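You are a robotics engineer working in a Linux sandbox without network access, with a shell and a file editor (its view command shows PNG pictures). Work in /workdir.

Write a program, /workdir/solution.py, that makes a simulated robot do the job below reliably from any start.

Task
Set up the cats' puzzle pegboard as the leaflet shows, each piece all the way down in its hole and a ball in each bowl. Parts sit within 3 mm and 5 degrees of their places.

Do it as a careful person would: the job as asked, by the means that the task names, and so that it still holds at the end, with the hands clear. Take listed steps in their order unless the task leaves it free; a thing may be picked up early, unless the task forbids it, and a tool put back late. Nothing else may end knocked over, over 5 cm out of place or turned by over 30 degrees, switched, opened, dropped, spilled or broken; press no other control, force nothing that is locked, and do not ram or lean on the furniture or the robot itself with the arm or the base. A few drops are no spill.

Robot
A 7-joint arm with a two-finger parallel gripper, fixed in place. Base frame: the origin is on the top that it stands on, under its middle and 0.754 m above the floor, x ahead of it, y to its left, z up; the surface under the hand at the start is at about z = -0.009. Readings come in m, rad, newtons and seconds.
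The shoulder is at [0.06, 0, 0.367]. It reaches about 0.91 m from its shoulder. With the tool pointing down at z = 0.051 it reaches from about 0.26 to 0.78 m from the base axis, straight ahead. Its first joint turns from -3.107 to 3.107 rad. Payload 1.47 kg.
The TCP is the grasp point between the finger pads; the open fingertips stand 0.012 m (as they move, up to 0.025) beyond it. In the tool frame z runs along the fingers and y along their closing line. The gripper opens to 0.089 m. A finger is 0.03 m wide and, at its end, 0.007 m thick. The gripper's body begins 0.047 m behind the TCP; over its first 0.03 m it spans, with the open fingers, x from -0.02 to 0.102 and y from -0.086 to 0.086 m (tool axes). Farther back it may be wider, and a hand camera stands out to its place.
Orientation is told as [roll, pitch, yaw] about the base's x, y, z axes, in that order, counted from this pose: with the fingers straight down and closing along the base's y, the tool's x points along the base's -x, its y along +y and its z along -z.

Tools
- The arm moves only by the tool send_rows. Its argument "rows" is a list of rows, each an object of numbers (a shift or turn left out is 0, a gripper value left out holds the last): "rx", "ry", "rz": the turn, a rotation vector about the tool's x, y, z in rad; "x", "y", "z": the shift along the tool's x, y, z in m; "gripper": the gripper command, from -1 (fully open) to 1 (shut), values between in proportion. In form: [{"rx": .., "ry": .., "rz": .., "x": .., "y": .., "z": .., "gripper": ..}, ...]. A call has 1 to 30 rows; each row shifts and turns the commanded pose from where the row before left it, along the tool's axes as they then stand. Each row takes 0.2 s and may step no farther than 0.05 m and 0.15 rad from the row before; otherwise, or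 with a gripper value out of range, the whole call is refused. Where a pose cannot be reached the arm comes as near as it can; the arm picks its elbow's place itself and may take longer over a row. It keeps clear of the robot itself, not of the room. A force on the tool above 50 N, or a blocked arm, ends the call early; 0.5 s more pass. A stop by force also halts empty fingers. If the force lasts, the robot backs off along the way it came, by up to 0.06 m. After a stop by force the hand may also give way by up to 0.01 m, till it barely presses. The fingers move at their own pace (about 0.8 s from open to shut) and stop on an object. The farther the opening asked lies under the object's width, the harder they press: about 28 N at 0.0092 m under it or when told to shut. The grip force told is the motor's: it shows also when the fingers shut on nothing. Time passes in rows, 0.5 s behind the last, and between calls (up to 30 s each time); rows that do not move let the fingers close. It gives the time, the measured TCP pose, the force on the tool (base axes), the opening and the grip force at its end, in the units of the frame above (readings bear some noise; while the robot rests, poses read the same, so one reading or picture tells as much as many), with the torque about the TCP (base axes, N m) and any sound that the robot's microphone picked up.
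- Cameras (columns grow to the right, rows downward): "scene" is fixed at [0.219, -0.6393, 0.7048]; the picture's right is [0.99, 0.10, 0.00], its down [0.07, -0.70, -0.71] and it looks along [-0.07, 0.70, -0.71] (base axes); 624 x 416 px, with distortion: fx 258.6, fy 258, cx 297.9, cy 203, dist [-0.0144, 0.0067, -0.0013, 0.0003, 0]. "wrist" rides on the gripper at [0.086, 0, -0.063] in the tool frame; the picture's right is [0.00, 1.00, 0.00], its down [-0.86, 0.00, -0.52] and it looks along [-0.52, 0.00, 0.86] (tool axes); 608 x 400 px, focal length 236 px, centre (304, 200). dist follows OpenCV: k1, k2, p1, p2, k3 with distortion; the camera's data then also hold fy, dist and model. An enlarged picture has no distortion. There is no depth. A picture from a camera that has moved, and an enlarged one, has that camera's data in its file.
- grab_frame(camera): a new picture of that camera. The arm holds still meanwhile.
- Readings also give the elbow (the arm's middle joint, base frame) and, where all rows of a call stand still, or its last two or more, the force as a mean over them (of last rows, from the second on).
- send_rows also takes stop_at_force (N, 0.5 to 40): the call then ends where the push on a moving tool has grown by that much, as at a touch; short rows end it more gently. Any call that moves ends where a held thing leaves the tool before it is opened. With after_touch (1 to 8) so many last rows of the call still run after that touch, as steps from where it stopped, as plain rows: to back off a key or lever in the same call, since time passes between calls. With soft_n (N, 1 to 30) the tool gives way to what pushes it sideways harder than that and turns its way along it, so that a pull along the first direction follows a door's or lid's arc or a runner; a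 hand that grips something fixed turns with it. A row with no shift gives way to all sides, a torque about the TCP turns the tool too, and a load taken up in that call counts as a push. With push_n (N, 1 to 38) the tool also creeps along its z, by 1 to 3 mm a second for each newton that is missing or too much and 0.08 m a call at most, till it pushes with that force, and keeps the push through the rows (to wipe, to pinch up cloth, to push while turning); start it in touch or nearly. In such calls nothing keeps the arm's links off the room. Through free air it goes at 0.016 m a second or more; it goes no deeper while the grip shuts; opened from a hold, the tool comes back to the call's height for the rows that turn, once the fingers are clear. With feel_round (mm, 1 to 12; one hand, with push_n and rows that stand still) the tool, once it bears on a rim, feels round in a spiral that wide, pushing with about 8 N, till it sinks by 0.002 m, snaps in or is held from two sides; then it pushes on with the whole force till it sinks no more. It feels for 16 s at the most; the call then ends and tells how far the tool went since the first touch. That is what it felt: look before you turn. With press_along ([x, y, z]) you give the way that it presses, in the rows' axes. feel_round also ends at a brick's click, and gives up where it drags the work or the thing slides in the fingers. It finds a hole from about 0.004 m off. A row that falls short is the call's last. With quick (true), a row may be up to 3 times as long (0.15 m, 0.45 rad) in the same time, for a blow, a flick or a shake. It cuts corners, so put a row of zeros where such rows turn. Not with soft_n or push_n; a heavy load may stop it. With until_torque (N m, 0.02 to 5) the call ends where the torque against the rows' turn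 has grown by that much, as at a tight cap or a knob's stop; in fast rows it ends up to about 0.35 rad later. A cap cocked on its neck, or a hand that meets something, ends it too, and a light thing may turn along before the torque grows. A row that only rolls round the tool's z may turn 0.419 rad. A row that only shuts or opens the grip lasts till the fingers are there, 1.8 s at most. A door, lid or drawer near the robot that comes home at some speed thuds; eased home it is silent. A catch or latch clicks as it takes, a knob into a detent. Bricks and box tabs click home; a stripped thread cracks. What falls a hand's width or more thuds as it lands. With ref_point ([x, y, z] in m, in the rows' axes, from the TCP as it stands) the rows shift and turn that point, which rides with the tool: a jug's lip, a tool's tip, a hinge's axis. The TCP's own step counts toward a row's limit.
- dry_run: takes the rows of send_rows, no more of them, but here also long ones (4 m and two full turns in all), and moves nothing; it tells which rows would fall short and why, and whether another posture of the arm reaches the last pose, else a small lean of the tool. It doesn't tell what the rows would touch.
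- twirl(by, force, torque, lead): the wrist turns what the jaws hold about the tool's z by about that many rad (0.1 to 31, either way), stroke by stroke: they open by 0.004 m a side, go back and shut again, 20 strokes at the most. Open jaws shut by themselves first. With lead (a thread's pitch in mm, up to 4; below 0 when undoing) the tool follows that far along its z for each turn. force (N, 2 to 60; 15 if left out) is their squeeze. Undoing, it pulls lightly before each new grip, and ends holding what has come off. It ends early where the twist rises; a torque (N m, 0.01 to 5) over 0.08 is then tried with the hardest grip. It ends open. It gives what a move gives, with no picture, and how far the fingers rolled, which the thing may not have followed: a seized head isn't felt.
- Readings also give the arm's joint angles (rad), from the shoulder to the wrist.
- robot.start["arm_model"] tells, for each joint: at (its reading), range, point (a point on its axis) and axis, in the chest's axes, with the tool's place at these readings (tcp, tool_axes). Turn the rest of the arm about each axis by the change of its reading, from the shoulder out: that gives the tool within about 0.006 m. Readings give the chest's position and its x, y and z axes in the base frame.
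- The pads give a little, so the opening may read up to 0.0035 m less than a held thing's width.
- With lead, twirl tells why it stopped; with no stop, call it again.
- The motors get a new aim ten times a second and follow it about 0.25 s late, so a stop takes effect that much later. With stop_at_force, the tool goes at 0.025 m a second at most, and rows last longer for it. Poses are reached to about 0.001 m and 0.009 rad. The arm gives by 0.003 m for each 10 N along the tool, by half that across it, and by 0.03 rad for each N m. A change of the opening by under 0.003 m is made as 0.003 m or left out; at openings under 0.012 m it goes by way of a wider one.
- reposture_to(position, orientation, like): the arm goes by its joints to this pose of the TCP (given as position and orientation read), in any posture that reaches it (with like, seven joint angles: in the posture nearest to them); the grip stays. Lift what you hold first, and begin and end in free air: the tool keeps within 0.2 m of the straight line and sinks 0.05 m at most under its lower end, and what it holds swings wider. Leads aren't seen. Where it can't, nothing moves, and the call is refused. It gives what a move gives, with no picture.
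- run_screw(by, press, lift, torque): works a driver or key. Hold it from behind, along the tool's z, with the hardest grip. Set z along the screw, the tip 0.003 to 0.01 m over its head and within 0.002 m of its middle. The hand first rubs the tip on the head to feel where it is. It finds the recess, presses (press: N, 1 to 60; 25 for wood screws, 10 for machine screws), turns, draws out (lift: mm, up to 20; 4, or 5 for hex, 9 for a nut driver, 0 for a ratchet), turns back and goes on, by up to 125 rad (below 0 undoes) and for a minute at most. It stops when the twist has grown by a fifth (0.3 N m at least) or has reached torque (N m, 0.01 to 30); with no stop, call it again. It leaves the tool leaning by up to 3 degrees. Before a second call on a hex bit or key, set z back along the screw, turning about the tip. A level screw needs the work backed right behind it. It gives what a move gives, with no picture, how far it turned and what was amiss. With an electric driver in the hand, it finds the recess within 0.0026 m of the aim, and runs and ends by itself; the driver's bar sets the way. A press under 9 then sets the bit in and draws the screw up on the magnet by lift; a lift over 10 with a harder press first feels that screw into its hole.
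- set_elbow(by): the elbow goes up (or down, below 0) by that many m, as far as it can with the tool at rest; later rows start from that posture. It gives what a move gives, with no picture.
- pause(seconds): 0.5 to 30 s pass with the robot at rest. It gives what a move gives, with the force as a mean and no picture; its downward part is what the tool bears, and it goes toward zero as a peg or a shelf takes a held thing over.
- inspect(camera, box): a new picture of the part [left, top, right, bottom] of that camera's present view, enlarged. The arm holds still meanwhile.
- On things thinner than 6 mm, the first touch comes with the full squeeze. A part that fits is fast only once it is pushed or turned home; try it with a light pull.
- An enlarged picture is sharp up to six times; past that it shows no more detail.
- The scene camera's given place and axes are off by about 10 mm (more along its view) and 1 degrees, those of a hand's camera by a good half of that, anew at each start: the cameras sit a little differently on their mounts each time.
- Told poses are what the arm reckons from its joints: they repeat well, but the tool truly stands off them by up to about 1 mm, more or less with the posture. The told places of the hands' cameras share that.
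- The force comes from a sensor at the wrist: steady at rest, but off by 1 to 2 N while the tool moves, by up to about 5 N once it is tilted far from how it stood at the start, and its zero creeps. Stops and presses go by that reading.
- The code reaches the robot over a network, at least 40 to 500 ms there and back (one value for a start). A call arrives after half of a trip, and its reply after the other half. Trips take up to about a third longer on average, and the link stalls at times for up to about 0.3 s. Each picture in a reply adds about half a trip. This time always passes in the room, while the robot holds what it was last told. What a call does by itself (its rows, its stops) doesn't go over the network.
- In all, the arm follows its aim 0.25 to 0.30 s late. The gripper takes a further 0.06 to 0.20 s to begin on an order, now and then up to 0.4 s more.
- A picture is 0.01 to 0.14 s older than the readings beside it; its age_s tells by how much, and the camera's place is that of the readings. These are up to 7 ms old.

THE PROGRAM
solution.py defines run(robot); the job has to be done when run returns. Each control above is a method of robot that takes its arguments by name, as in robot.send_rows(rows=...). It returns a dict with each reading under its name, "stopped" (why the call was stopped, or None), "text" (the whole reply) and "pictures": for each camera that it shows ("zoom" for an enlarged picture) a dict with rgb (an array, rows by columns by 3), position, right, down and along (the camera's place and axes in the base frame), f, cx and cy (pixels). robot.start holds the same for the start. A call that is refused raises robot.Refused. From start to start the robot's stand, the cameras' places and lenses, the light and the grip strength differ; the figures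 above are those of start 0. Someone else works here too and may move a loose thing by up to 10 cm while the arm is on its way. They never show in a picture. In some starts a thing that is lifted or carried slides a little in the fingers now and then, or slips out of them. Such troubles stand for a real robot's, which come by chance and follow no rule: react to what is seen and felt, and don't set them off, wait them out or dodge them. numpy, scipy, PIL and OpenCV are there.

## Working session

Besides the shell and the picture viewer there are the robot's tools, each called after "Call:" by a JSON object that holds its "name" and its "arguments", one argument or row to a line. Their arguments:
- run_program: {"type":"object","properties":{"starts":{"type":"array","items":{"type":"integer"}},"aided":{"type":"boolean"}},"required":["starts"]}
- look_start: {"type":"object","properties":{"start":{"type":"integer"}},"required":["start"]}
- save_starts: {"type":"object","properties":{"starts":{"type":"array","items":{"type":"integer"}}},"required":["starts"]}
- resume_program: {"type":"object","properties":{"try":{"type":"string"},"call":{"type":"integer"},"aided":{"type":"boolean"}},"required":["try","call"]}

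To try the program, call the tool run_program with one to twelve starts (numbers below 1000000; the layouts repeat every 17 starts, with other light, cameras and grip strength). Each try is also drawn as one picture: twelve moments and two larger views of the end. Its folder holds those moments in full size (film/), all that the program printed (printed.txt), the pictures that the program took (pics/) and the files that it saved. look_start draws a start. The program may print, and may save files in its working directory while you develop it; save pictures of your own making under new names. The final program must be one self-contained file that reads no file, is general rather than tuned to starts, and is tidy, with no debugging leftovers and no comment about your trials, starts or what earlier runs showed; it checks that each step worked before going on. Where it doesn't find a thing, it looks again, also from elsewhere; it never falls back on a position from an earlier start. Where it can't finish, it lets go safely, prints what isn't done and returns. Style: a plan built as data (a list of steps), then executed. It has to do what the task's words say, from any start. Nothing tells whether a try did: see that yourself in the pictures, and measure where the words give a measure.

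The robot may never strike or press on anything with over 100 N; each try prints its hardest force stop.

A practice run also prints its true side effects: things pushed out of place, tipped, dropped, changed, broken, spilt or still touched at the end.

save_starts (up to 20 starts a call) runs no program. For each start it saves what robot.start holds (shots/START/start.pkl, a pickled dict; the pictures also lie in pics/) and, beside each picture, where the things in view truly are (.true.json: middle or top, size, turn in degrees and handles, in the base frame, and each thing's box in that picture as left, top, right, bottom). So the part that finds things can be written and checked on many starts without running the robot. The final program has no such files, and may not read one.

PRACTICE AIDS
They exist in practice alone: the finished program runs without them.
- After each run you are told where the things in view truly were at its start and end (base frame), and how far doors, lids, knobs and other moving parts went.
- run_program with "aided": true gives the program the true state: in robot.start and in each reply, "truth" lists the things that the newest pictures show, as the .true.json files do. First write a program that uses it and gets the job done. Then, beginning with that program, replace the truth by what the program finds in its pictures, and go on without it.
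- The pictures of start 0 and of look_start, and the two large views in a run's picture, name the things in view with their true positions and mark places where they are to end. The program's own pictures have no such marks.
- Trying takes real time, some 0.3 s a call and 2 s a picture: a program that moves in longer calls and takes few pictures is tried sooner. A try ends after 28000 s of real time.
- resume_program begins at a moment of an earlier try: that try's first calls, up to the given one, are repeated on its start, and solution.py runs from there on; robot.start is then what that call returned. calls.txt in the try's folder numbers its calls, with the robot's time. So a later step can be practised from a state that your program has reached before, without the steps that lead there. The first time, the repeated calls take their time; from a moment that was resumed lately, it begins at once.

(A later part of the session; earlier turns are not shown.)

```bash
cd /workdir && cat src/45_leaflet.py src/50_plan.py
```

```text
# ---------------------------------------------------------------- the leaflet

BOARD_CORNERS = box(*zip(BOARD_LOW[:2], BOARD_HIGH[:2]), [0])[[0, 2, 3, 1]]


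def drawn_at(corners, points):
    """Where points of the board lie in a drawing of it that has these corners."""
    mapping = cv2.getPerspectiveTransform(np.float32(BOARD_CORNERS[:, :2]), np.float32(corners))
    flat = cv2.perspectiveTransform(np.reshape(points[..., :2], (1, -1, 2)), mapping)
    return flat.reshape(points.shape[:-1] + (2,))


def four_corners(contour):
    """The corners of a four-sided contour, from straight lines along its sides; None for other shapes."""
    hull = cv2.convexHull(contour, clockwise=True)
    rough = cv2.approxPolyDP(hull, 0.04 * cv2.arcLength(hull, True), True)[:, 0].astype(float)
    if len(rough) != 4 or cv2.contourArea(contour) < 0.85 * cv2.contourArea(hull):
        return None
    points, lines = contour[:, 0].astype(np.float32), []
    for a, b in zip(rough, np.roll(rough, -1, axis=0)):
        place = ((points - a) @ (1, 1j)) / ((b - a) @ (1, 1j))
        side = points[(abs(place.imag) < 0.07) & (abs(place.real - 0.5) < 0.42)]
        if len(side) < 5:
            return None
        dx, dy, x, y = cv2.fitLine(side, cv2.DIST_L1, 0, 0.01, 0.01).ravel()
        lines.append((dy, -dx, dx * y - dy * x))
    corners = np.cross(np.roll(lines, 1, axis=0), lines)
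    return corners[:, :2] / corners[:, 2:] if abs(corners[:, 2]).min() > 0.2 else None


def board_drawings(view):
    """Corners of the tinted four-sided drawings that have a paw stripe, starting at the stripe's left end."""
    stripe = box(np.linspace(-0.16, 0.16, 60), STRIPE_Y + np.array([-0.005, 0, 0.005]), [0])
    for palest in (0.18, 0.15, 0.21, 0.12, 0.24, 0.09, 0.27, 0.31):
        tinted = cv2.morphologyEx(np.uint8(view.hue_and_saturation[1] > palest), cv2.MORPH_OPEN, disc(1))
        for contour in cv2.findContours(tinted, cv2.RETR_LIST, cv2.CHAIN_APPROX_NONE)[0]:
            corners = four_corners(contour) if cv2.contourArea(contour) > 400 else None
            for k in range(0 if corners is None else 4):
                if sample(view.tint(PURPLE), drawn_at(np.roll(corners, k, axis=0), stripe)).mean() > 0.3:
                    yield np.roll(corners, k, axis=0)


def largest_drawings(view):
    """The corners of the different drawings of the board in a picture, the largest first."""
    different = []
    for corners in sorted(board_drawings(view), key=lambda corners: -cv2.contourArea(np.float32(corners))):
        if all(abs(corners - other).mean() > 10 for other in different):
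            different.append(corners)
    return different


def printed_spots(view, board):
    """Pixels around which there is much colour with bright paper on all sides."""
    saturation, light = view.hue_and_saturation[1], np.minimum(view.rgb[..., 1] / view.white[1], 0.8)
    paper = np.float32(light * (saturation < 0.2) * ~view.mask(BOARD.parts, board, grow=12))
    paper = cv2.morphologyEx(np.pad(paper, 30), cv2.MORPH_CLOSE, disc(28))[30:-30, 30:-30]
    ink = cv2.GaussianBlur(paper ** 3 * (saturation > 0.2) * (light > 0.15), (0, 0), 14)
    for _ in range(3):
        _, most, _, pixel = cv2.minMaxLoc(ink)
        if most > 0.02:
            yield np.array(pixel, float)
        cv2.circle(ink, pixel, 50, 0, -1)


@dataclass(eq=False)
class Place:
    """Where a piece belongs, in the board's frame."""
    kind: Kind
    pose: np.ndarray

    def __str__(self):
        column, row = divmod(np.argmin(norm(HOLES - self.pose[:3, 3], axis=1)), ROWS)
        return f"{self.kind.name} at column {column + 1}, row {row + 1}"


def seats(kind):
    """All places that the board has for a kind of piece."""
    level = BALL_IN_BOWL - PEG_LENGTH if kind is BALL else -PEG_LENGTH
    poses = [frame(hole + level * Z, turn(yaw * Z)) for hole in HOLES for yaw in (0, np.pi / 2)[:1 + kind.is_long]]
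    return [Place(kind, pose) for pose in poses
            if all(np.all(abs(apply(pose, x * X)[:2]) < HOLES[-1, :2] + MM) for x in kind.pegs)]


def read_drawing(view, corners):
    """The places that a plan view shows; None unless it has every kind, and each hole taken or plainly empty."""
    def ring(radius):
        return lathe([(radius / MM, 0)], sides=24)

    places = []
    for kind in KINDS:
        marks = np.vstack([ring(share * kind.high[0]) for share in ((0.7, 0.8) if kind is BOWL else (0.2, 0.5, 0.8))])
        if kind.is_long:
            marks = np.array([(x, rib_wave(x), 0) for x in np.linspace(-0.042, 0.042, 29)])
        shares = [(sample(view.tint(kind.colour), drawn_at(corners, apply(place.pose, marks))).mean(), place)
                  for place in seats(kind)]
        least = max(0.25, 0.8 * max(share for share, _ in shares)) if kind.is_long else 0.4
        places += [place for share, place in shares if share > least]
    for hole in HOLES:
        middle, around = (np.median(sample(view.rgb, drawn_at(corners, hole + ring(r)))) for r in (0.002, 0.009))
        covers = [place for place in places if place.kind is not BALL
                  and np.all(abs(apply(inverse(place.pose), hole)[:2]) < place.kind.high[:2])]
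        if len(covers) > 1 or not covers and middle > 0.7 * around:
            return None
    return places if {place.kind for place in places} == set(KINDS) else None


def drawing_pose(view, corners, correction):
    """Where the leaflet's plan view is, from its printed size."""
    _, rotation, position = cv2.solvePnP(PRINT_SCALE * BOARD_CORNERS, np.array(corners, float), view.matrix, None,
                                         flags=cv2.SOLVEPNP_IPPE)
    return nudged(view.told, correction) @ frame(position.ravel(), turn(rotation.ravel()))


# ---------------------------------------------------------------- room to move

ABOVE_ALL = 0.27


@dataclass
class World:
    """What is known of the table: the board, the leaflet's stand, the pieces and their collars."""
    board: np.ndarray
    leaflet: np.ndarray = None
    pieces: list = field(default_factory=list)
    collars: list = field(default_factory=list)

    @property
    def mat(self):
        return self.board[2, 3] + BOARD_LOW[2]

    def without(self, piece):
        return replace(self, pieces=[other for other in self.pieces if other is not piece])

    def solids(self):
        return self.pieces + self.collars + [Piece(BOARD, self.board)]

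    def ground_under(self, point):
        spot = apply(inverse(self.board), point)[:2]
        tops = [high[2] for low, high in ((BOARD_LOW, BOARD_HIGH), (MAT_LOW, MAT_HIGH)) if box_distance(spot, low[:2], high[:2]) < 0]
        return self.board[2, 3] + max(tops, default=MAT_LOW[2])

    def at_rest(self, kind, pose, eye):
        """Takes out what one picture judges poorly: a piece that all but stands or touches the ground does so."""
        middle = apply(pose, kind.middle)
        heights = [self.height_over_ground(apply(pose, kind.corners))]
        if kind.pegs and Piece(kind, pose).is_upright:
            pose = frame(middle, turn(turn_between(pose[:3, 2], Z))) @ shifted(pose, -middle)
            heights = [pose[2, 3] - self.ground_under(middle) + depth for depth in (0, PEG_LENGTH)]
        height = min(heights, key=abs)
        self.last_height = height  #DBG
        return shifted(pose, -height * (middle - eye) / (middle - eye)[2]) if abs(height) < 0.0025 else pose

    def is_open_table(self, point, eye):
        """Whether a point lies near the board and is not a drawing on the leaflet as seen from the eye."""
        eye, ends = apply(inverse(self.leaflet), eye), apply(inverse(self.leaflet), [point])
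        return norm(point - self.board[:3, 3]) < 0.7 and not pierced(faces(box(*zip(LEAFLET_LOW, LEAFLET_HIGH))), eye, ends)[0]

    def height_over_ground(self, points):
        points = apply(inverse(self.board), points)
        points = points[points[:, 2] < points[:, 2].min() + 0.03]
        return min(points[:, 2].min() - MAT_LOW[2], box_distance(points, MAT_LOW, MAT_HIGH).min(),
                   box_distance(points, BOARD_LOW, BOARD_HIGH).min())

    def clearance(self, points, ignore=()):
        """Least distance from the points to the pieces, the leaflet and the robot's stand."""
        least = min(box_distance(points, PLATE_LOW, PLATE_HIGH).min(),
                    norm(points[:, :2] - SHOULDER[:2], axis=1).min() - 0.066)
        if self.leaflet is None:
            least = min(least, points[:, 2].min() - self.mat - ABOVE_ALL)
        else:
            least = min(least, box_distance(apply(inverse(self.leaflet), points), LEAFLET_LOW, LEAFLET_HIGH).min())
        low, high = points.min(axis=0), points.max(axis=0)
        for piece in self.pieces + self.collars:
            middle, reach = piece.middle, piece.kind.size + 0.02
            if piece not in ignore and np.all((middle > low - reach) & (middle < high + reach)):
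                near = points[np.sum((points - middle) ** 2, axis=1) < reach ** 2]
                if len(near):
                    least = min(least, piece.kind.distance(apply(inverse(piece.pose), near)))
        return least

    def room(self, tool, points, ignore=()):
        """Least distance from points in the tool frame to anything."""
        return min(self.height_over_ground(apply(tool, points)), self.clearance(apply(tool, points), ignore))

    def is_free(self, tool, points, margin, ignore=()):
        """Whether the arm reaches this pose and keeps the points (tool frame) and its wrist clear."""
        held = posture(tool)
        if held is None:
            return False
        points = np.vstack([apply(tool, points), held[1] + WRIST_HOUSING])
        return self.height_over_ground(points) > min(margin, 0.004) and self.clearance(points, ignore) > margin


WRIST_HOUSING = lathe([(65 * np.sin(t), 65 * np.cos(t)) for t in np.linspace(0.2, np.pi - 0.2, 8)], sides=14)


def polar(tool):
    """A tool pose as bearing, radius and height about the first joint, then lean (two numbers) and spin."""
    x, y = tool[:2, 3] - SHOULDER[:2]
    bearing = np.arctan2(y, x)
    rotation = turn(-bearing * Z) @ tool[:3, :3]
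    lean = turn_between(-Z, rotation[:, 2])
    upright = turn(-lean) @ rotation
    spin = np.arctan2(upright[1, 0], upright[0, 0])
    held = posture(tool)
    if held is not None:
        spin = wrap(spin + held[2]) - held[2]
    return np.array([bearing, np.hypot(x, y), tool[2, 3], lean[0], lean[1], spin])


def from_polar(bearing, radius, height, lean_x=0.0, lean_y=0.0, spin=0.0):
    position = (SHOULDER[0] + radius * np.cos(bearing), radius * np.sin(bearing), height)
    return frame(position, turn(bearing * Z) @ turn((lean_x, lean_y, 0)) @ turn(spin * Z) @ CAMERA_OUTWARD)


def climb(world, tool, rise, points, ignore=(), directions=(Z,)):
    """The pose so much higher that the hand reaches in a straight line, if need be slanting outward; or None."""
    if rise <= 0:
        return tool
    margin = min(0.0015, world.room(tool, points, ignore) - 0.0005)
    outward = turn(bearing_of(tool[:3, 3]) * Z) @ X
    for direction in [*directions, Z + 0.4 * outward, Z + outward, Z + 2 * outward]:
        shift = direction * rise / direction[2]
        shares = np.linspace(1, 0, int(norm(shift) / 0.015) + 2, endpoint=False) ** 1.5
        if all(world.is_free(shifted(tool, share * shift), points, margin, ignore) for share in shares):
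            return shifted(tool, shift)
    return None


def sweep(world, start, end, points, ignore):
    """A free way from pose to pose, straight or bent round the robot's stand; or None."""
    a, b = polar(start), polar(end)
    count = int(max(1.15 * apart(start, end)[0] / 0.035, (abs(b[0] + b[5] - a[0] - a[5]) + norm((b - a)[3:5])) / 0.13)) + 1
    for arc in (0.5, 1.0, 0.0, 1.6, 2.5):
        way = []
        for share in np.arange(1, count) / count:
            pose = from_polar(*(a + share * (b - a)))
            straight = start[:3, 3] + share * (end[:3, 3] - start[:3, 3])
            pose[:3, 3] = straight + arc * (pose[:3, 3] - straight)
            from_ends = min(norm((pose - start)[:3, 3]), norm((pose - end)[:3, 3]))
            if not world.is_free(pose, points, min(0.014, 0.002 + 0.15 * from_ends), ignore):
                break
            way.append(pose)
        else:
            return way
    return None


def route(world, start, end, points, ignore=()):
    """A free way up, across and down again for the hand and its load, as low as is safe; or None."""
    for lift in (0, 0.015, 0.03, 0.045, 0.06, 0.08, 0.11, 0.15, 0.22):
        floor = min(start[2, 3], end[2, 3]) + lift
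        first, last = (climb(world, pose, floor - pose[2, 3], points, ignore) for pose in (start, end))
        way = None if first is None or last is None else sweep(world, first, last, points, ignore)
        if way is not None:
            return [first] * (first is not start) + way + [last] * (last is not end) + [end]
    return None


def viewpoints(world, target, distance, direction=-Z, spin=0.0):
    """Free tool poses from which the hand camera sees a point, nearest to the wanted line of sight first."""
    bearing = np.arctan2(target[1], target[0] - SHOULDER[0])
    options = []
    slants = [np.zeros(3)] + [s * turn((bearing + k * np.pi / 4) * Z) @ Y for s in (0.25, 0.5, 0.8) for k in range(8)]
    for slant, twist, off_axis, scale in itertools.product(slants, (0, -0.5, 0.5, -1.1, 1.1), (0.1, 0.35), (1, 1.3)):
        sight = turn(slant) @ direction
        in_tool = CAMERA_MOUNT[:3, :3] @ turn(off_axis * X) @ Z
        rotation = turn((bearing + spin + twist) * Z) @ CAMERA_OUTWARD
        rotation = turn(turn_between(-Z, sight)) @ turn(turn_between(rotation @ in_tool, -Z)) @ rotation
        pose = frame(target - scale * distance * sight - rotation @ CAMERA_MOUNT[:3, 3], rotation)
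        options.append((2 * norm(slant) + 0.4 * abs(twist) + off_axis + 1.5 * scale, pose))
    for _, pose in sorted(options, key=lambda option: option[0]):
        held = posture(pose)
        if held and held[0] < 0.4 and pose[2, 3] > world.mat + 0.08 and world.is_free(pose, hand_points(89), 0.018):
            yield pose
```

```bash
cd /workdir && cat src/55_grasp.py
```

```text
# ---------------------------------------------------------------- grasps

@dataclass(eq=False)
class Grasp:
    """A way to hold a piece: the tool's pose in the piece's frame and the width between the pads."""
    tool: np.ndarray
    width: float
    cost: float


def between_pads(tip, points):
    """Which points lie between the pads, whose ends have their middle at the pose `tip`."""
    x, _, z = apply(inverse(tip), points).T
    return (abs(x) < PAD_HALF_WIDTH) & (z < 0) & (z > -PAD_LENGTH)


def round_hold(kind, tip):
    """The pads' pose, their distance and the grasp's weakness on a round piece; None where it would not hold."""
    width, low, high = kind.waist
    band = np.outer(np.arange(low + MM / 2, high, MM), Z)
    held = np.mean([between_pads(tip, band + aside * X).sum() for aside in (-2 * MM, 2 * MM)])
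    aside = abs(apply(inverse(tip), band.mean(axis=0))[0])
    return (tip, width, 1.5 * max(1 - held / min(len(band), 18), 0) + 20 * aside) if held >= 4 else None


def tunnel_hold(kind, tip):
    angles = np.linspace(0, np.pi, 135)
    arch = np.c_[0.04 * np.cos(angles), 0 * angles, PEG_LENGTH + 0.0455 * np.sin(angles)]
    held = arch[between_pads(nudged(tip, (0, 0, -0.004, 0, 0, 0)), arch) & between_pads(tip, arch)]
    return (tip, 2 * kind.high[1], max(1 - len(held) / 30, 0) + 20 * abs(held[:, 0].mean())) if len(held) > 15 else None


def rib_hold(kind, tip):
    """A wavy rib twists until it is narrowest between the pads, so the hand takes that twist beforehand."""
    side = box(np.arange(-0.05, 0.0505, MM), [0], np.arange(0.015, 0.038, 2 * MM))
    held = side[between_pads(tip, side)]
    if len(held) < 120:
        return None
    x = np.unique(held[:, 0])
    twists = np.arange(-0.5, 0.5, 0.01)
    across = np.outer(np.cos(twists), rib_wave(x)) - np.outer(np.sin(twists), x - tip[0, 3])
    widths = np.ptp(across, axis=1) + 0.012 * np.cos(twists)
    best = 10 + np.argmin(widths[10:-10])
    lever = (min(widths[best - 10], widths[best + 10]) - widths[best]) / 0.1
    twist = turn(twists[best] * Z)
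    tip = frame(tip[:3, 3] + twist @ Y * (across[best].max() + across[best].min()) / 2, twist @ tip[:3, :3])
    weakness = max(1 - len(held) / 300, 0) + 20 * abs(held[:, 0].mean()) + 100 * max(0.005 - lever, 0)
    return (tip, widths[best], weakness) if lever > 0.001 else None


def grasp_at(tip, width, cost):
    """The grasp whose pads' ends have their middle at the pose `tip`."""
    return Grasp(tip @ frame(-fingertip(width) * Z), width, cost)


def side_grasps(kind):
    """Grasps that close across a piece's y, from above or, for a piece that is upside down, from below."""
    hold, best_level = {TUNNEL: (tunnel_hold, 0.036), RIB: (rib_hold, 0.020), TOADSTOOL: (round_hold, 0.028),
                        BOWL: (round_hold, 0.024)}.get(kind, (round_hold, 0.016))
    for lean in np.radians([*range(-60, 61, 10), -45, 45, *range(120, 241, 20)]):
        for x, level in itertools.product(np.arange(-0.048, 0.049, 0.004), np.arange(0.008, 0.049, 0.004)):
            held = hold(kind, frame((x, 0, level + PAD_HALF_WIDTH * abs(np.sin(lean))), turn(lean * Y) @ CAMERA_OUTWARD))
            if held:
                tip, width, weakness = held
                too_low = 60 * max(min(best_level, 0.02) - level, 0) + (level < 0.014)
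                yield grasp_at(tip, width, weakness + min(1.3 * lean ** 2, 3) + 15 * abs(level - best_level) + too_low)


def lying_rib_grasps():
    """Grasps on the top and bottom of a rib, between its pegs."""
    for lean, x, flip in itertools.product(np.radians(np.arange(-60, 61, 15)), np.arange(-2, 3) * 0.006, (0, np.pi)):
        tip = frame((x, 0, PAD_HALF_WIDTH * abs(np.sin(lean)) - 0.006), turn(lean * Y) @ turn(flip * Z) @ CAMERA_OUTWARD)
        yield grasp_at(frame(0.026 * Z, turn(-np.pi / 2 * X)) @ tip, 0.028, 3 + 20 * abs(x))


def lying_tunnel_grasps():
    """Grasps that span the arch as far down as the fingers open."""
    for lean, y in itertools.product(np.radians([-55, -45, -35, 35, 45, 55]), (0.009, 0.014)):
        corner = np.array([0, -np.sign(lean) * y, 0.031])
        rotation = turn(lean * X) @ turn(np.pi / 2 * Z) @ CAMERA_OUTWARD
        yield grasp_at(frame(corner + np.sign(lean) * PAD_HALF_WIDTH * rotation[:, 0], rotation), 0.084, 3 + 20 * y)


def ball_grasps():
    for aside, depth, cost in ((0, 8, 0), (5, 6, 0.4), (-5, 6, 0.4), (9, 4, 1.0), (-9, 4, 1.0)):
        yield grasp_at(frame((aside * MM, 0, -depth * MM), CAMERA_OUTWARD), 2 * BALL_RADIUS, cost)


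@lru_cache(maxsize=None)
def grasps(kind):
    """The grasps of a kind of piece, best first."""
    found = list(ball_grasps() if kind is BALL else side_grasps(kind))
    found += {RIB: lying_rib_grasps, TUNNEL: lying_tunnel_grasps}.get(kind, list)()
    found = [grasp for grasp in found if kind.distance(apply(grasp.tool, housing_points())) > 0.006
             and kind.distance(apply(grasp.tool, hand_points(round(grasp.width / MM) + 8))) > 0.0015]
    return sorted(found, key=lambda grasp: grasp.cost)


def alike_poses(kind, pose):
    """Poses in which a piece looks the same as in this one."""
    if kind.is_long:
        return [pose, pose @ frame(rotation=turn(np.pi * Z))]
    outward = np.arctan2(pose[1, 3], pose[0, 3] - SHOULDER[0])
    spins = [turn(k * np.pi / 12 * Z) for k in range(24)]
    if kind is BALL:
        return [frame(pose[:3, 3], turn(outward * Z) @ spin @ turn(lean * Y))
                for spin in spins for lean in (0, 0.3, -0.3, 0.55, -0.55, 0.75, -0.75, 0.9, -0.9)]
    x, y, _ = pose[:3, :3].T @ (turn(outward * Z) @ X if abs(pose[2, 2]) > 0.995 else Z)
    return [pose @ frame(rotation=turn(np.arctan2(y, x) * Z) @ spin) for spin in spins]


@dataclass
class Stand:
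    """Where the hand takes or leaves a piece, how wide it opens there, and from where it comes."""
    tool: np.ndarray
    opening: float
    above: np.ndarray
    cost: float


@dataclass(eq=False)
class Transfer:
    piece: Piece
    seat: np.ndarray
    grasp: Grasp
    pick: Stand
    drop: Stand

    @property
    def cost(self):
        return self.grasp.cost + self.pick.cost + self.drop.cost + self.piece.failures


PICK_PLAYS, DROP_PLAYS = (0.008, 0.005, 0.003), (0.004, 0.0025)
LIFT, HOVER = 0.018, 0.024


def laden_points(kind, tool, width):
    """Surface points of the hand and of the piece that it holds, in the tool frame."""
    return np.vstack([hand_points(round(width / MM)), apply(inverse(tool), kind.points)])


def way_out(world, tool, points, ignore):
    """A pose clear above the pieces that the hand reaches from this one in a straight line, or None."""
    rise = max(world.mat + 0.085 - apply(tool, points)[:, 2].min(), 0.04)
    slanting, backward = Z - tool[:3, 2], 0.05 * Z - tool[:3, 2]
    return climb(world, tool, rise, points, ignore, (slanting, backward, Z) if tool[2, 2] < -0.85 else (backward, slanting, Z))


def release_pose(kind, seat, grasp):
    """Where a piece is let go: on its seat, or as near as the fingers' ends allow."""
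    if kind.pegs and seat[2, 2] < 0.99:
        return seat
    lowest = apply(grasp.tool, finger_parts(grasp.width)[0])[:, 2].min()
    rim = BOWL.high[2] - BALL_IN_BOWL if kind is BALL else PEG_LENGTH
    return shifted(seat, max(rim + 0.0025 - lowest, 0) * Z)


# ---------------------------------------------------------------- planning a transfer

def roomy(world, kind, poses, most):
    """So many pieces at those of these poses that are free, the roomiest and handiest first."""
    def drawback(piece):
        nearest = min((norm(other.middle - piece.middle) - other.kind.size for other in world.pieces), default=1)
        return abs(norm((piece.middle - SHOULDER)[:2]) - 0.4) - 2 * min(nearest - kind.size, 0.06)

    bare = replace(world, collars=[])
    free = [Piece(kind, pose) for pose in poses
            if (bare if pose[2, 2] > 0.99 else world).clearance(apply(pose, kind.points)) > 0.012]
    return sorted(free, key=drawback)[:most]


def spare_sockets(world, kind):
    """The piece as it would stand in holes or collars that are free."""
    holes = apply(world.board, HOLES - PEG_LENGTH * Z)
    collars = [collar.pose[:3, 3] for collar in world.collars]
    if not kind.is_long:
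        return roomy(world, kind, [frame(spot) for spot in [*holes[::2], *collars]], 20 * len(kind.pegs))
    pairs = [pair for spots in (holes[::2], collars) for pair in itertools.combinations(spots, 2)]
    return roomy(world, kind, [frame((a + b) / 2, turn(np.arctan2(*(b - a)[1::-1]) * Z))
                               for a, b in pairs if abs(norm(b - a) - 2 * PITCH) < 0.0003], 24)


def on_end(world):
    """A rib as it would stand on one end, with the board's edge propping the side to which it tips easily."""
    edges = [(0, BOARD_HIGH[1]), (np.pi / 2, BOARD_HIGH[0]), (-np.pi / 2, BOARD_HIGH[0])]
    poses = [world.board @ frame(rotation=turn(side * Z))
             @ frame((along - 0.026, edge + RIB.high[1], BOARD_LOW[2] + RIB.high[0]), turn(np.pi / 2 * Y))
             for (side, edge), along in itertools.product(edges, (0, -0.04, 0.04, -0.08, 0.08))]
    return roomy(world, RIB, poses, len(poses))


def laid_out(world, kind, rotation):
    """The piece as it would lie so tilted on open, level ground, turned this way and that."""
    around = lathe([(kind.size / MM + 10, 0)], sides=12)
    spots = apply(world.board, box(np.arange(-0.36, 0.37, 0.06), np.arange(-0.06, 0.19, 0.06), [0]))
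    spots = [spot for spot in spots if len({world.ground_under(point) for point in spot + around}) == 1]
    middled = frame(rotation=rotation) @ frame(-kind.middle)
    height = -apply(middled, kind.corners)[:, 2].min()
    return roomy(world, kind, [shifted(pose, spot * (1, 1, 0)) for spot in spots
                               for pose in spun(middled, world.ground_under(spot) + height, 8)], 32)


def stopovers(world, piece):
    """Where a piece may be left to take it anew, in rungs: each is a step farther from standing in its place."""
    kind = piece.kind
    yield spare_sockets(world, kind)
    if kind is RIB:
        yield on_end(world)
    if kind.pegs and not piece.is_upright:
        yield laid_out(world, kind, turn(np.pi / 2 * X))
        yield laid_out(world, kind, piece.pose[:3, :3])


def is_like(a, b):
    return norm((a - b)[:3] * (1, 1, 1, 10)) < 0.15


class Planner:
    """Looks for the easiest ways to move pieces of one kind, each in a single grasp."""

    def __init__(self, world, kind):
        self.world, self.kind = world, kind
        self.refused, self.stands = [], {}

    def refuse(self, stand):
        self.refused.append(stand.tool)
        self.stands = {key: other for key, other in self.stands.items() if not (other and is_like(other.tool, stand.tool))}

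    def tools(self, pose, grasp):
        """The tool poses within reach for a grasp on a piece, with their strains, the easiest first."""
        options = []
        for alike in alike_poses(self.kind, pose):
            tool = alike @ grasp.tool
            held = posture(tool) if tool[2, 2] < -0.45 else None
            if held and not any(is_like(tool, other) for other in self.refused):
                lean = 1 + tool[2, 2]
                options.append((held[0] + lean * (3 if self.kind is BALL else 0.5) + 5 * max(lean - 0.3, 0) + tool[2, 1] ** 2, tool))
        return sorted(options, key=lambda option: option[0])

    def easiest_stand(self, world, piece, grasp, plays, lift):
        """The easiest stand for a grasp on a piece, with the widest of these plays that fits; or None."""
        best = None
        for strain, tool in self.tools(piece.pose, grasp):
            if best and strain >= best.cost:
                break
            if not (world.is_free(tool, hand_points(round(grasp.width / MM)), 0.002, [piece]) and
                    world.is_free(shifted(tool, lift * Z), laden_points(self.kind, grasp.tool, grasp.width), 0.002, [piece])):
                continue
            for play in plays:
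                opening = min(grasp.width + 2 * play, FULL_OPENING)
                points = hand_points(round(opening / MM))
                room = world.clearance(apply(tool, points), [piece])
                cost = strain + 80 * max(0.009 - room, 0) + 40 * (plays[0] - play)
                if min(room, world.height_over_ground(apply(tool, points))) > 0.002 and (not best or cost < best.cost):
                    above = way_out(world, tool, points, [piece] if play < 0.004 else [])
                    if above is not None:
                        best = Stand(tool, opening, above, cost)
        return best

    def pick(self, piece, grasp, taken):
        if (piece, grasp) not in self.stands:
            world = self.world if piece is taken else self.world.without(taken)
            self.stands[piece, grasp] = self.easiest_stand(world, piece, grasp, PICK_PLAYS, LIFT)
        return self.stands[piece, grasp]

    def drop(self, goal, grasp, taken):
        taken = taken if norm(taken.middle - goal.middle) < 0.15 else None
        if (goal, grasp, taken) not in self.stands:
            placed = Piece(self.kind, release_pose(self.kind, goal.pose, grasp))
            self.stands[goal, grasp, taken] = self.easiest_stand(self.world.without(taken), placed, grasp, DROP_PLAYS, HOVER)
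        return self.stands[goal, grasp, taken]

    def direct(self, pieces, goal, taken=None):
        """The easiest transfer of one of these pieces to a goal, or None. They may be stopovers of the piece taken."""
        best = None
        for grasp, piece in itertools.product(grasps(self.kind), pieces):
            if best and (taken or 2 * grasp.cost > best.cost + best.grasp.cost):
                break
            if (pick := self.pick(piece, grasp, taken or piece)) and (drop := self.drop(goal, grasp, taken or piece)):
                transfer = Transfer(piece, goal.pose, grasp, pick, drop)
                best = transfer if not best or transfer.cost < best.cost else best
        return best

    def moves(self, pieces, seat):
        """Transfers that bring one of the pieces to a seat, then those to stopovers from which it can get there."""
        goal = Piece(self.kind, seat)
        yield from itertools.islice(iter(lambda: self.direct(pieces, goal), None), 25)
        for piece in pieces:
            onward = [goal]
            for rung in stopovers(self.world.without(piece), piece):
                useful = []
                for stop in rung:
                    if any(self.direct([stop], later, piece) for later in onward):
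                        useful.append(stop)
                        yield from itertools.islice(iter(lambda: self.direct([piece], stop), None), 3)
                onward += useful


def carrying_way(world, transfer):
    """The way of a piece from just out of its collar to just over its seat, or None."""
    points = laden_points(transfer.piece.kind, transfer.grasp.tool, transfer.grasp.width)
    start, end = shifted(transfer.pick.tool, LIFT * Z), shifted(transfer.drop.tool, HOVER * Z)
    way = route(world.without(transfer.piece), start, end, points)
    return way and [start] + way
```

```bash
cd /workdir && cat src/60_job.py; cat dev/tail.py
```

```text
# ---------------------------------------------------------------- looking around

class Lookout:
    """Moves the hand through free air and keeps the world up to date from its camera."""

    def __init__(self, robot):
        self.robot = robot
        self.arm = Arm(robot)
        self.world = None
        self.correction = np.zeros(6)
        self.white = self.plan_view = None
        self.stock = Counter()

    def view(self):
        picture = self.robot.grab_frame(camera="wrist")["pictures"]["wrist"]
        return View(picture, self.correction, self.arm.pose, self.arm.gap, self.white)

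    def zoom(self, view, pixels, border):
        """An enlarged picture of the part of the present view that holds these pixels."""
        size = np.array(view.shape[::-1])
        low, high = np.clip((pixels.min(axis=0) - border, pixels.max(axis=0) + border), 0, size)
        extent = size * max(((high - low) / size).max(), 0.2)
        corner = np.clip((low + high - extent) / 2, 0, size - extent)
        reply = self.robot.inspect(camera="wrist", box=np.r_[corner, corner + extent].round().astype(int).tolist())
        return View(reply["pictures"]["zoom"], self.correction, self.arm.pose, self.arm.gap, self.white)

    def can_follow(self, way, gap=None):
        if self.arm.can_follow(way, gap):
            return True
        self.arm.raise_elbow()
        return self.arm.can_follow(way, gap)

    def travel(self, pose):
        """Takes the empty hand to a pose by a free way; tells whether it got there."""
        way = route(self.world, self.arm.goal, pose, hand_points(round(self.arm.gap / MM)))
        return way is not None and self.can_follow(way) and self.arm.follow(way)

    def look(self, target, distance, direction=-Z, spin=0.0):
        """A picture of a point from about this distance and direction, or None where the arm gets none."""
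        for pose in itertools.islice(viewpoints(self.world, target, distance, direction, spin), 12):
            if self.travel(pose):
                if self.arm.gap < FULL_OPENING - 0.005:
                    self.arm.grip(FULL_OPENING)
                return self.view()
        dbg("no view", target, distance)  #DBG
        return None

    def rise(self, bearing):
        """Brings the hand high above the table, with the wrist untwisted."""
        self.arm.follow([shifted(self.arm.goal, max(0.40 - self.arm.goal[2, 3], 0) * Z)])
        return any(self.arm.unwind(from_polar(bearing, radius, 0.38)) for radius in (0.33, 0.40, 0.47))

    def locate_board(self):
        """Finds the board with the hand camera, beginning where the scene camera shows it."""
        hint, _ = find_board(View(self.robot.start["pictures"]["scene"]), ROUGH_LEVEL)
        targets = [from_polar(bearing, radius, ROUGH_LEVEL) for radius in (0.3, 0.5) for bearing in (0, -0.8, 0.8, -1.6, 1.6)]
        for target in targets if hint is None else [hint] + targets:
            self.world = World(frame(target[:3, 3]))
            self.rise(bearing_of(target[:3, 3]))
            for spin in (0.0, 0.7, -0.7):
                view = self.look(self.world.board[:3, 3], 0.38, spin=spin)
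                board, holes = (None, 0) if view is None else find_board(view, ROUGH_LEVEL)
                if board is None:
                    break
                self.world.board = board
                if holes > len(HOLES) - ROWS:
                    self.white = board_colour(view, board) / CREAM
                    return
        raise Setback("the pegboard was not found")

    def read_leaflet(self):
        """Looks round the board for the leaflet; gives the places that its plan view shows."""
        for side, (slant, spin) in itertools.product((0, 1.6, -1.6, np.pi), ((0.75, 0), (0.6, 0.8), (0.6, -0.8), (1.0, 0.3))):
            outward = self.world.board[:3, :3] @ turn(side * Z) @ Y
            view = self.look(self.world.board[:3, 3] + 0.27 * outward + 0.06 * Z, 0.42, unit(slant * outward - Z), spin)
            for pixel in [] if view is None else printed_spots(view, self.world.board):
                near = self.zoom(view, pixel[None], (110, 72))
                for rough in largest_drawings(near)[:2]:
                    close = self.zoom(view, view.project(near.on_level(rough, self.world.mat)), 17)
                    for corners in board_drawings(close):
                        places = read_drawing(close, corners)
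                        if places:
                            self.plan_view = close, corners
                            self.world.leaflet = drawing_pose(close, corners, self.correction)
                            dbg("leaflet", (inverse(self.world.board) @ self.world.leaflet)[:3, 2:].T.round(3).tolist(), len(places), round(sum(norm(p.pose - 1) * (i + 1) for i, p in enumerate(places)), 3))  #DBG
                            self.stock = Counter(place.kind for place in places)
                            return places
        raise Setback("the leaflet could not be read")

    def survey(self):
        """Calibrates the hand camera on the board's holes and notes the pieces beside the board."""
        world = self.world
        bearing = bearing_of(world.board[:3, 3])
        views = []
        for distance, spin, slant in ((0.26, -0.8, 0.3), (0.24, -1.9, 0.45), (0.2, -1.5, 0), (0.2, 0, 0.45), (0.2, 1.5, 0), (0.24, 1.9, 0.45)):
            view = self.look(world.board[:3, 3], distance, turn((bearing + spin) * Z) @ turn(slant * Y) @ -Z, spin)
            if view is not None:
                views.append(view)
                world.board, self.correction = calibrate(views, world.board, self.correction)
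        if len(views) < 3:
            raise Setback("the pegboard could not be seen from enough sides")
        beside = [view for side in (-1, 1) if (view := self.look(apply(world.board, 0.27 * side * X), 0.28))]
        world.board, self.correction = calibrate(views + beside, world.board, self.correction)
        world.leaflet = drawing_pose(*self.plan_view, self.correction)
        dbg("leaflet", (inverse(self.world.board) @ self.world.leaflet)[:3, 2:].T.round(3).tolist(), self.white)  #DBG
        for view in beside:
            self.take_in(view)

    def missing(self):
        return self.stock - Counter(piece.kind for piece in self.world.pieces)

    def take_in(self, view, carried=None):
        """Forgets the pieces that a picture shows to be gone, and notes those that it shows anew."""
        world = self.world
        for piece in list(world.pieces):
            if piece is not carried and unit(view.pose[:3, 3] - piece.middle)[2] > 0.6:
                coloured, shown = cover(view, piece.kind, piece.pose, world.without(piece).solids())
                if shown > 0.7 and coloured < 0.3:
                    dbg("gone", piece.kind.name, piece.pose[:3, 3].round(3), coloured, shown)  #DBG
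                    world.pieces.remove(piece)
        for kind in self.missing():
            while self.missing()[kind] and (piece := find_piece(view, kind, world)):
                world.pieces.append(piece)
                if piece.is_upright and world.ground_under(piece.middle) == world.mat:
                    world.collars += [Piece(COLLAR, piece.pose @ frame(x * X)) for x in kind.pegs]

    def search(self, first=None):
        """Looks over the board and all round it until no piece is missing."""
        spots = apply(self.world.board, [(0.27, 0, 0), (0, 0, 0), (-0.27, 0, 0)])
        spots = sorted(spots, key=lambda spot: norm(spot - self.arm.pose[:3, 3]))
        spots += list(apply(self.world.board, box((0.4, 0, -0.4), (-0.22, 0.12), [0])))
        for spot in spots if first is None else [first, first] + spots:
            if self.missing():
                view = self.look(spot, 0.26, spin=-np.copysign(0.7, polar(self.arm.pose)[5]))
                if view is not None:
                    self.take_in(view)

    def measure(self, piece, view):
        """Refits a resting piece in a close view; tells whether it is still about where it was."""
        others = self.world.without(piece).solids()
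        slack = (0.005, 0.005, 0, 0, 0, 0.1 * (piece.kind.is_long or not piece.is_upright))
        pose = fit_outline([view], piece.kind, piece.pose, slack, others, reach=0.005)
        sure = quality(view, piece.kind, pose, others)
        distance, angle = apart(pose, piece.pose)
        dbg("measure", piece.kind.name, round(sure, 2), ((pose - piece.pose)[:2, 3] / MM).round(1), round(angle, 3))  #DBG
        if sure > 0.45:
            piece.pose = pose
        elif piece in self.world.pieces:
            self.world.pieces.remove(piece)
        return sure > 0.45 and distance < 0.005 and angle < 0.08


# ---------------------------------------------------------------- handling the pieces

POISE = 0.003
# How far ahead of or behind its seen place a peg is tried: that is the direction the camera judges worst.
PROBES = MM * np.array([0, 0, 2, -2, 4, -4, 1, -1])


class Handler:
    """Takes a piece to a seat."""

    def __init__(self, lookout):
        self.lookout, self.arm = lookout, lookout.arm
        self.piece = self.grasp = self.held = None

    @property
    def world(self):
        return self.lookout.world

    def choose(self, pieces, seat):
        """The easiest transfer that the arm confirms it can make, or None."""
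        search = TransferSearch(self.world, pieces, seat)
        for _ in range(40):
            transfer = search.best()
            if transfer is None:
                break
            pick, drop = transfer.pick, transfer.drop
            there = route(self.world, self.arm.goal, pick.above, hand_points(round(pick.opening / MM)))
            across = carrying_way(self.world, transfer)
            if there and across and self.lookout.can_follow(there + [pick.tool] + across + [drop.tool, drop.above], drop.opening):
                dbg("transfer", transfer.piece.kind.name, "cost", np.round([transfer.grasp.cost, pick.cost, drop.cost], 2), "pick", polar(pick.tool).round(2), "drop", polar(drop.tool).round(2))  #DBG
                return transfer
            dbg("refused", there is None, across is None, polar(pick.tool).round(2), polar(drop.tool).round(3))  #DBG
            search.refuse(drop if there and self.arm.can_follow(there + [pick.tool], pick.opening) else pick)
        return None

    def pick(self, transfer):
        piece, stand = transfer.piece, transfer.pick
        on_piece = inverse(piece.pose) @ stand.tool
        if self.arm.gap > stand.opening:
            self.arm.grip(stand.opening)
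        if not self.lookout.travel(stand.above):
            raise Setback("the hand did not get above it")
        if abs(self.arm.gap - stand.opening) > 0.0015:
            self.arm.grip(stand.opening)
        view = self.lookout.view()
        if not self.lookout.measure(piece, view):
            raise Setback("it is not where it was seen")
        self.lookout.take_in(view, piece)
        tool = piece.pose @ on_piece
        if not self.arm.follow([shifted(stand.above, (tool - stand.tool)[:3, 3]), tool], step=0.005, stop_at_force=7):
            raise Setback("the fingers met something on their way to it")
        self.arm.settle(tool)
        self.arm.grip(transfer.grasp.width - 0.012)
        dbg("gripped", self.arm.gap, round(transfer.grasp.width, 4), self.arm.reading["finger_force"], self.arm.force, (apply(inverse(self.arm.pose), tool[:3, 3]) / MM).round(1))  #DBG
        self.piece, self.grasp = piece, transfer.grasp
        off = inverse(self.arm.pose) @ tool
        self.held = frame(off[:3, 3] * (1, 0, 1), turn(turn_vector(off[:3, :3]) * Y)) @ inverse(self.grasp.tool)
        self.check_hold()

    def check_hold(self):
        self.piece.pose = self.arm.pose @ self.held
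        if abs(self.arm.gap - self.grasp.width) > 0.0055:
            raise Setback("it is not in the fingers")

    def move(self, poses, **options):
        """Moves with the piece; tells whether the last pose was reached."""
        reached = self.arm.follow(poses, **options)
        self.check_hold()
        return reached

    def carry(self, transfer):
        way = carrying_way(self.world, transfer)
        lifted = shifted(self.arm.goal, (PEG_LENGTH + 0.004) * Z)
        if way is None or not (self.move([lifted], step=0.004) and self.move(way, step=0.025, swing=0.11)):
            raise Setback("it could not be carried over")

    def sight(self, seat, doubtful):
        """Measures the piece in the fingers and the holes around it; gives the seat as seen from here.

        One picture tells little about distance and tilt, so these are changed only where there is reason to.
        """
        kind, tool = self.piece.kind, self.arm.pose
        view = self.lookout.view()
        board = board_as_seen(view, self.world.board)
        close = self.lookout.zoom(view, view.project(apply(self.piece.pose, kind.corners)), 25)
        expected = tool @ self.held
        twist = 0.1 if kind is RIB else 0.01 * kind.is_long
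        firm = fit_outline([close], kind, expected, (0.002, 0.001, 0.0001, 0.003, 0.004, twist), about=expected, reach=0.004)
        loose = fit_outline([close], kind, expected, (0.005, 0.001, 0.005, 0.003, 0.2, twist), about=expected, reach=0.01)
        matches = [agreement(close, kind, pose)[0] for pose in (firm, loose)]
        slid = matches[1] - matches[0] > (-0.03 if doubtful or apart(firm, loose)[1] > 0.07 else 0.12)
        dbg("sight board", (((board @ inverse(self.world.board) @ seat) - seat)[:3, 3] / MM).round(1), *[f"| {((inverse(tool @ self.held) @ p)[:3, 3] / MM).round(1)} {np.degrees(turn_vector((inverse(expected) @ p)[:3, :3])).round(1)} {m:.2f}" for p, m in zip((firm, loose), matches)], "SLID" * bool(slid))  #DBG
        if max(matches) > 0.3:
            self.held = inverse(tool) @ (loose if slid else firm)
        self.check_hold()
        return board @ inverse(self.world.board) @ seat

    def aim(self, seat):
        """The tool pose that stands the held piece on its seat with the least turning."""
        now = self.arm.pose @ self.held
        if self.piece.kind.is_long:
            rotation = min(alike_poses(self.piece.kind, seat), key=lambda pose: apart(pose, now)[1])[:3, :3]
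        else:
            rotation = turn(turn_between(now[:3, 2], Z)) @ now[:3, :3]
        return frame(seat[:3, 3], rotation) @ inverse(self.held)

    def insert(self, seat):
        """Eases the peg down. Where it meets the rim it feels round for the hole, and failing that looks anew."""
        for attempt, probe in enumerate(PROBES):
            seen = self.sight(seat, doubtful=attempt > 0)
            home = self.aim(seen)
            home = shifted(home, (home @ self.held)[:3, 0] * probe)
            short = release_pose(self.piece.kind, frame(), replace(self.grasp, tool=inverse(self.held)))[2, 3]
            poised = shifted(home, (PEG_LENGTH + POISE) * Z)
            self.move([poised], step=0.005, stop_at_force=6)
            self.arm.settle(poised, self.held[:3, 3])
            def state(): return f"{((home @ self.held)[:3, :3].T @ (self.arm.pose @ self.held - seen)[:3, 3] / MM).round(1)} yaw {np.degrees(turn_vector(self.arm.pose[:3, :3] @ poised[:3, :3].T))[2]:.1f} F{((home @ self.held)[:3, :3].T @ self.arm.force).round(1)}"  #DBG
            s0 = state()  #DBG
            self.move([shifted(self.arm.goal, (short - PEG_LENGTH - POISE - MM) * Z)], step=0.0015, stop_at_force=5)
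            dbg("pushed", s0, "->", state(), "short", round(short / MM, 1))  #DBG
            if self.piece.pose[2, 3] - seen[2, 3] > min(short + 0.0025, 0.008):
                self.arm.feel_down()
                self.check_hold()
                dbg("felt", state())  #DBG
            if self.piece.pose[2, 3] - seen[2, 3] < min(short + 0.005, 0.008):
                return
            self.move([shifted(self.arm.goal, (home[2, 3] + PEG_LENGTH + 2 * POISE - self.arm.pose[2, 3]) * Z)], step=0.004)
        raise Setback("its peg did not find the hole")

    def lower_ball(self, transfer):
        self.move([transfer.drop.tool], step=0.003, stop_at_force=4)
        if apart(self.arm.pose, transfer.drop.tool)[0] > 0.008:
            raise Setback("it did not get down to its bowl")

    def let_go(self, opening=None):
        """Opens a little and draws the hand away."""
        self.arm.grip(self.arm.gap + 0.008 if opening is None else opening)
        points = hand_points(round(self.arm.gap / MM))
        above = way_out(self.world, self.arm.goal, points, [self.piece])
        self.piece = self.grasp = self.held = None
        self.arm.follow([self.arm.goal @ frame(-0.07 * Z) if above is None else above], step=0.012)

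    def set_down(self):
        """Lowers whatever the fingers hold until it rests, and lets go."""
        if self.piece is not None and self.arm.gap > self.grasp.width - 0.009:
            height = apply(self.arm.pose, hand_points(round(self.arm.gap / MM)))[:, 2].min() - self.world.mat
            self.arm.follow([shifted(self.arm.goal, -height * Z)], step=0.003, stop_at_force=4)
        if self.piece in self.world.pieces:
            self.world.pieces.remove(self.piece)
        self.let_go(None if self.grasp is None else max(self.arm.gap, self.grasp.width) + 0.008)

    def bring(self, transfer, seat):
        self.pick(transfer)
        self.carry(transfer)
        if transfer.piece.kind is BALL:
            self.lower_ball(transfer)
        else:
            self.insert(seat)
        self.let_go(transfer.drop.opening)
        transfer.piece.pose = seat


# ---------------------------------------------------------------- the job

@dataclass
class Step:
    title: str
    places: list


def build_plan(places):
    """The leaflet's steps in their order, each with the places that it fills."""
    stages = [("tunnel and ribs", (TUNNEL, RIB)), ("cones", (TALL_CONE, SHORT_CONE)),
              ("toadstool and bowls", (TOADSTOOL, BOWL)), ("balls", (BALL,))]
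    return [Step(title, [place for kind in kinds for place in places if place.kind is kind]) for title, kinds in stages]


class Job:
    def __init__(self, robot):
        self.lookout = Lookout(robot)
        self.handler = Handler(self.lookout)
        self.places = []

    @property
    def world(self):
        return self.lookout.world

    def prepare(self):
        self.lookout.locate_board()
        self.places = self.lookout.read_leaflet()
        self.lookout.survey()

    def occupant(self, place):
        """The piece that sits in a place, or None."""
        seat = self.world.board @ place.pose
        for piece in self.world.pieces:
            off = inverse(seat) @ piece.pose
            if piece.kind is place.kind is BALL and norm(off[:3, 3]) < 0.012:
                return piece
            if (piece.kind is place.kind and norm(off[:3, 3]) < 0.003 and piece.is_upright
                    and (not piece.kind.is_long or abs(off[0, 0]) > 0.99)):
                return piece
        return None

    def loose(self, kind):
        placed = [self.occupant(place) for place in self.places]
        return [piece for piece in self.world.pieces if piece.kind is kind and piece not in placed]

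    def check(self, piece, place):
        """Looks whether a piece sits all the way down in its place, and notes where it is if not."""
        view = self.lookout.view()
        others = [other for other in self.world.without(piece).solids() if (piece.kind, other.kind) != (BALL, BOWL)]
        seat = board_as_seen(view, self.world.board) @ place.pose
        slack = (0.004, 0.004, 0.001, 0, 0, 0) if piece.kind is BALL else (0.0001, 0.0001, 0.005, 0, 0, 0)
        pose = fit_outline([view], piece.kind, seat, slack, others)
        sure = quality(view, piece.kind, pose, others)
        dbg("check", str(place), ((pose - seat)[:3, 3] / MM).round(1), round(sure, 2), np.round(cover(view, piece.kind, pose, others), 2))  #DBG
        self.lookout.take_in(view)

    def fill(self, place):
        """One attempt to get a piece into its place."""
        self.lookout.search()
        if self.occupant(place):
            return
        pieces, seat = self.loose(place.kind), self.world.board @ place.pose
        if not pieces:
            raise Setback("no such piece was found")
        transfer = self.handler.choose(pieces, seat)
        if transfer is None:
            raise Setback("no grasp reaches both a piece and its place")
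        try:
            self.handler.bring(transfer, seat)
        except Setback:
            transfer.piece.failures += 1
            self.handler.set_down()
            raise
        self.check(transfer.piece, place)

    def carry_out(self, step):
        for _ in range(2):
            for place in step.places:
                if not self.occupant(place):
                    try:
                        self.fill(place)
                    except Setback as setback:
                        print(f"{place}: {setback}")


def run(robot):
    job = Job(robot)
    try:
        job.prepare()
        for step in build_plan(job.places):
            job.carry_out(step)
        job.lookout.look(job.world.board[:3, 3], 0.3)
    except Setback as setback:
        print(f"Stopped: {setback}")
    print("Not done:", [str(place) for place in job.places if not job.occupant(place)])


# ---- development recorder
import pickle as _pk, time as _tm, traceback as _tb
np.set_printoptions(suppress=True, linewidth=200)
_KNOWN={'time_s','position','orientation','wrist_force','wrist_torque','finger_gap','finger_force','joint angles','elbow',"joints allow a turn about the tool's z of",'chest position','chest axes','mean force'}
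_LOG=[]; _REC=[]
def dbg(*a):
    _LOG.append(f"[{len(_REC)}] "+" ".join(str(x) for x in a))
_print=print
def print(*a):
    dbg("PRINT",*a)
class _Rec:
    def __init__(s,r): s._r=r; s.start=r.start; s.Refused=r.Refused; s.truth=r.start.get('truth')
    def __getattr__(s,n):
        def f(**k):
            try: r=getattr(s._r,n)(**k)
            except s.Refused as e:
                _REC.append((n,k,'refused '+str(e))); raise
            _REC.append((n,k,r))
            if r.get('pictures'): s.truth=r.get('truth')
            if n in('send_rows','pause','reposture_to','set_elbow'):
                ex=[l[:110] for l in r['text'].split('\n') if l.split(':')[0] not in _KNOWN and 'changed by as much' not in l]
                if ex: dbg('>>',r['time_s'],ex)
            return r
        return f
_run=run
def run(robot):
    global _ROBOT
    t=_tm.time(); c=_tm.process_time(); _ROBOT=_Rec(robot)
    try: _run(_ROBOT)
    except Exception: dbg('CRASH',_tb.format_exc()); _print('CRASH')
    dbg('real',round(_tm.time()-t),'cpu',round(_tm.process_time()-c))
    open('log.txt','w').write('\n'.join(_LOG)+'\n')
    def slim(r):
        if isinstance(r,dict) and r.get('pictures'):
            r=dict(r); r['pictures']={k:{a:(int(b.astype(np.int64).sum()) if a=='rgb' else b) for a,b in v.items()} for k,v in r['pictures'].items()}
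        return r
    _pk.dump((slim(robot.start),[(n,k,slim(r)) for n,k,r in _REC]),open('rec.pkl','wb'))
    _print('\n'.join([l[:160] for l in _LOG if 'PRINT' in l][-4:]))
```

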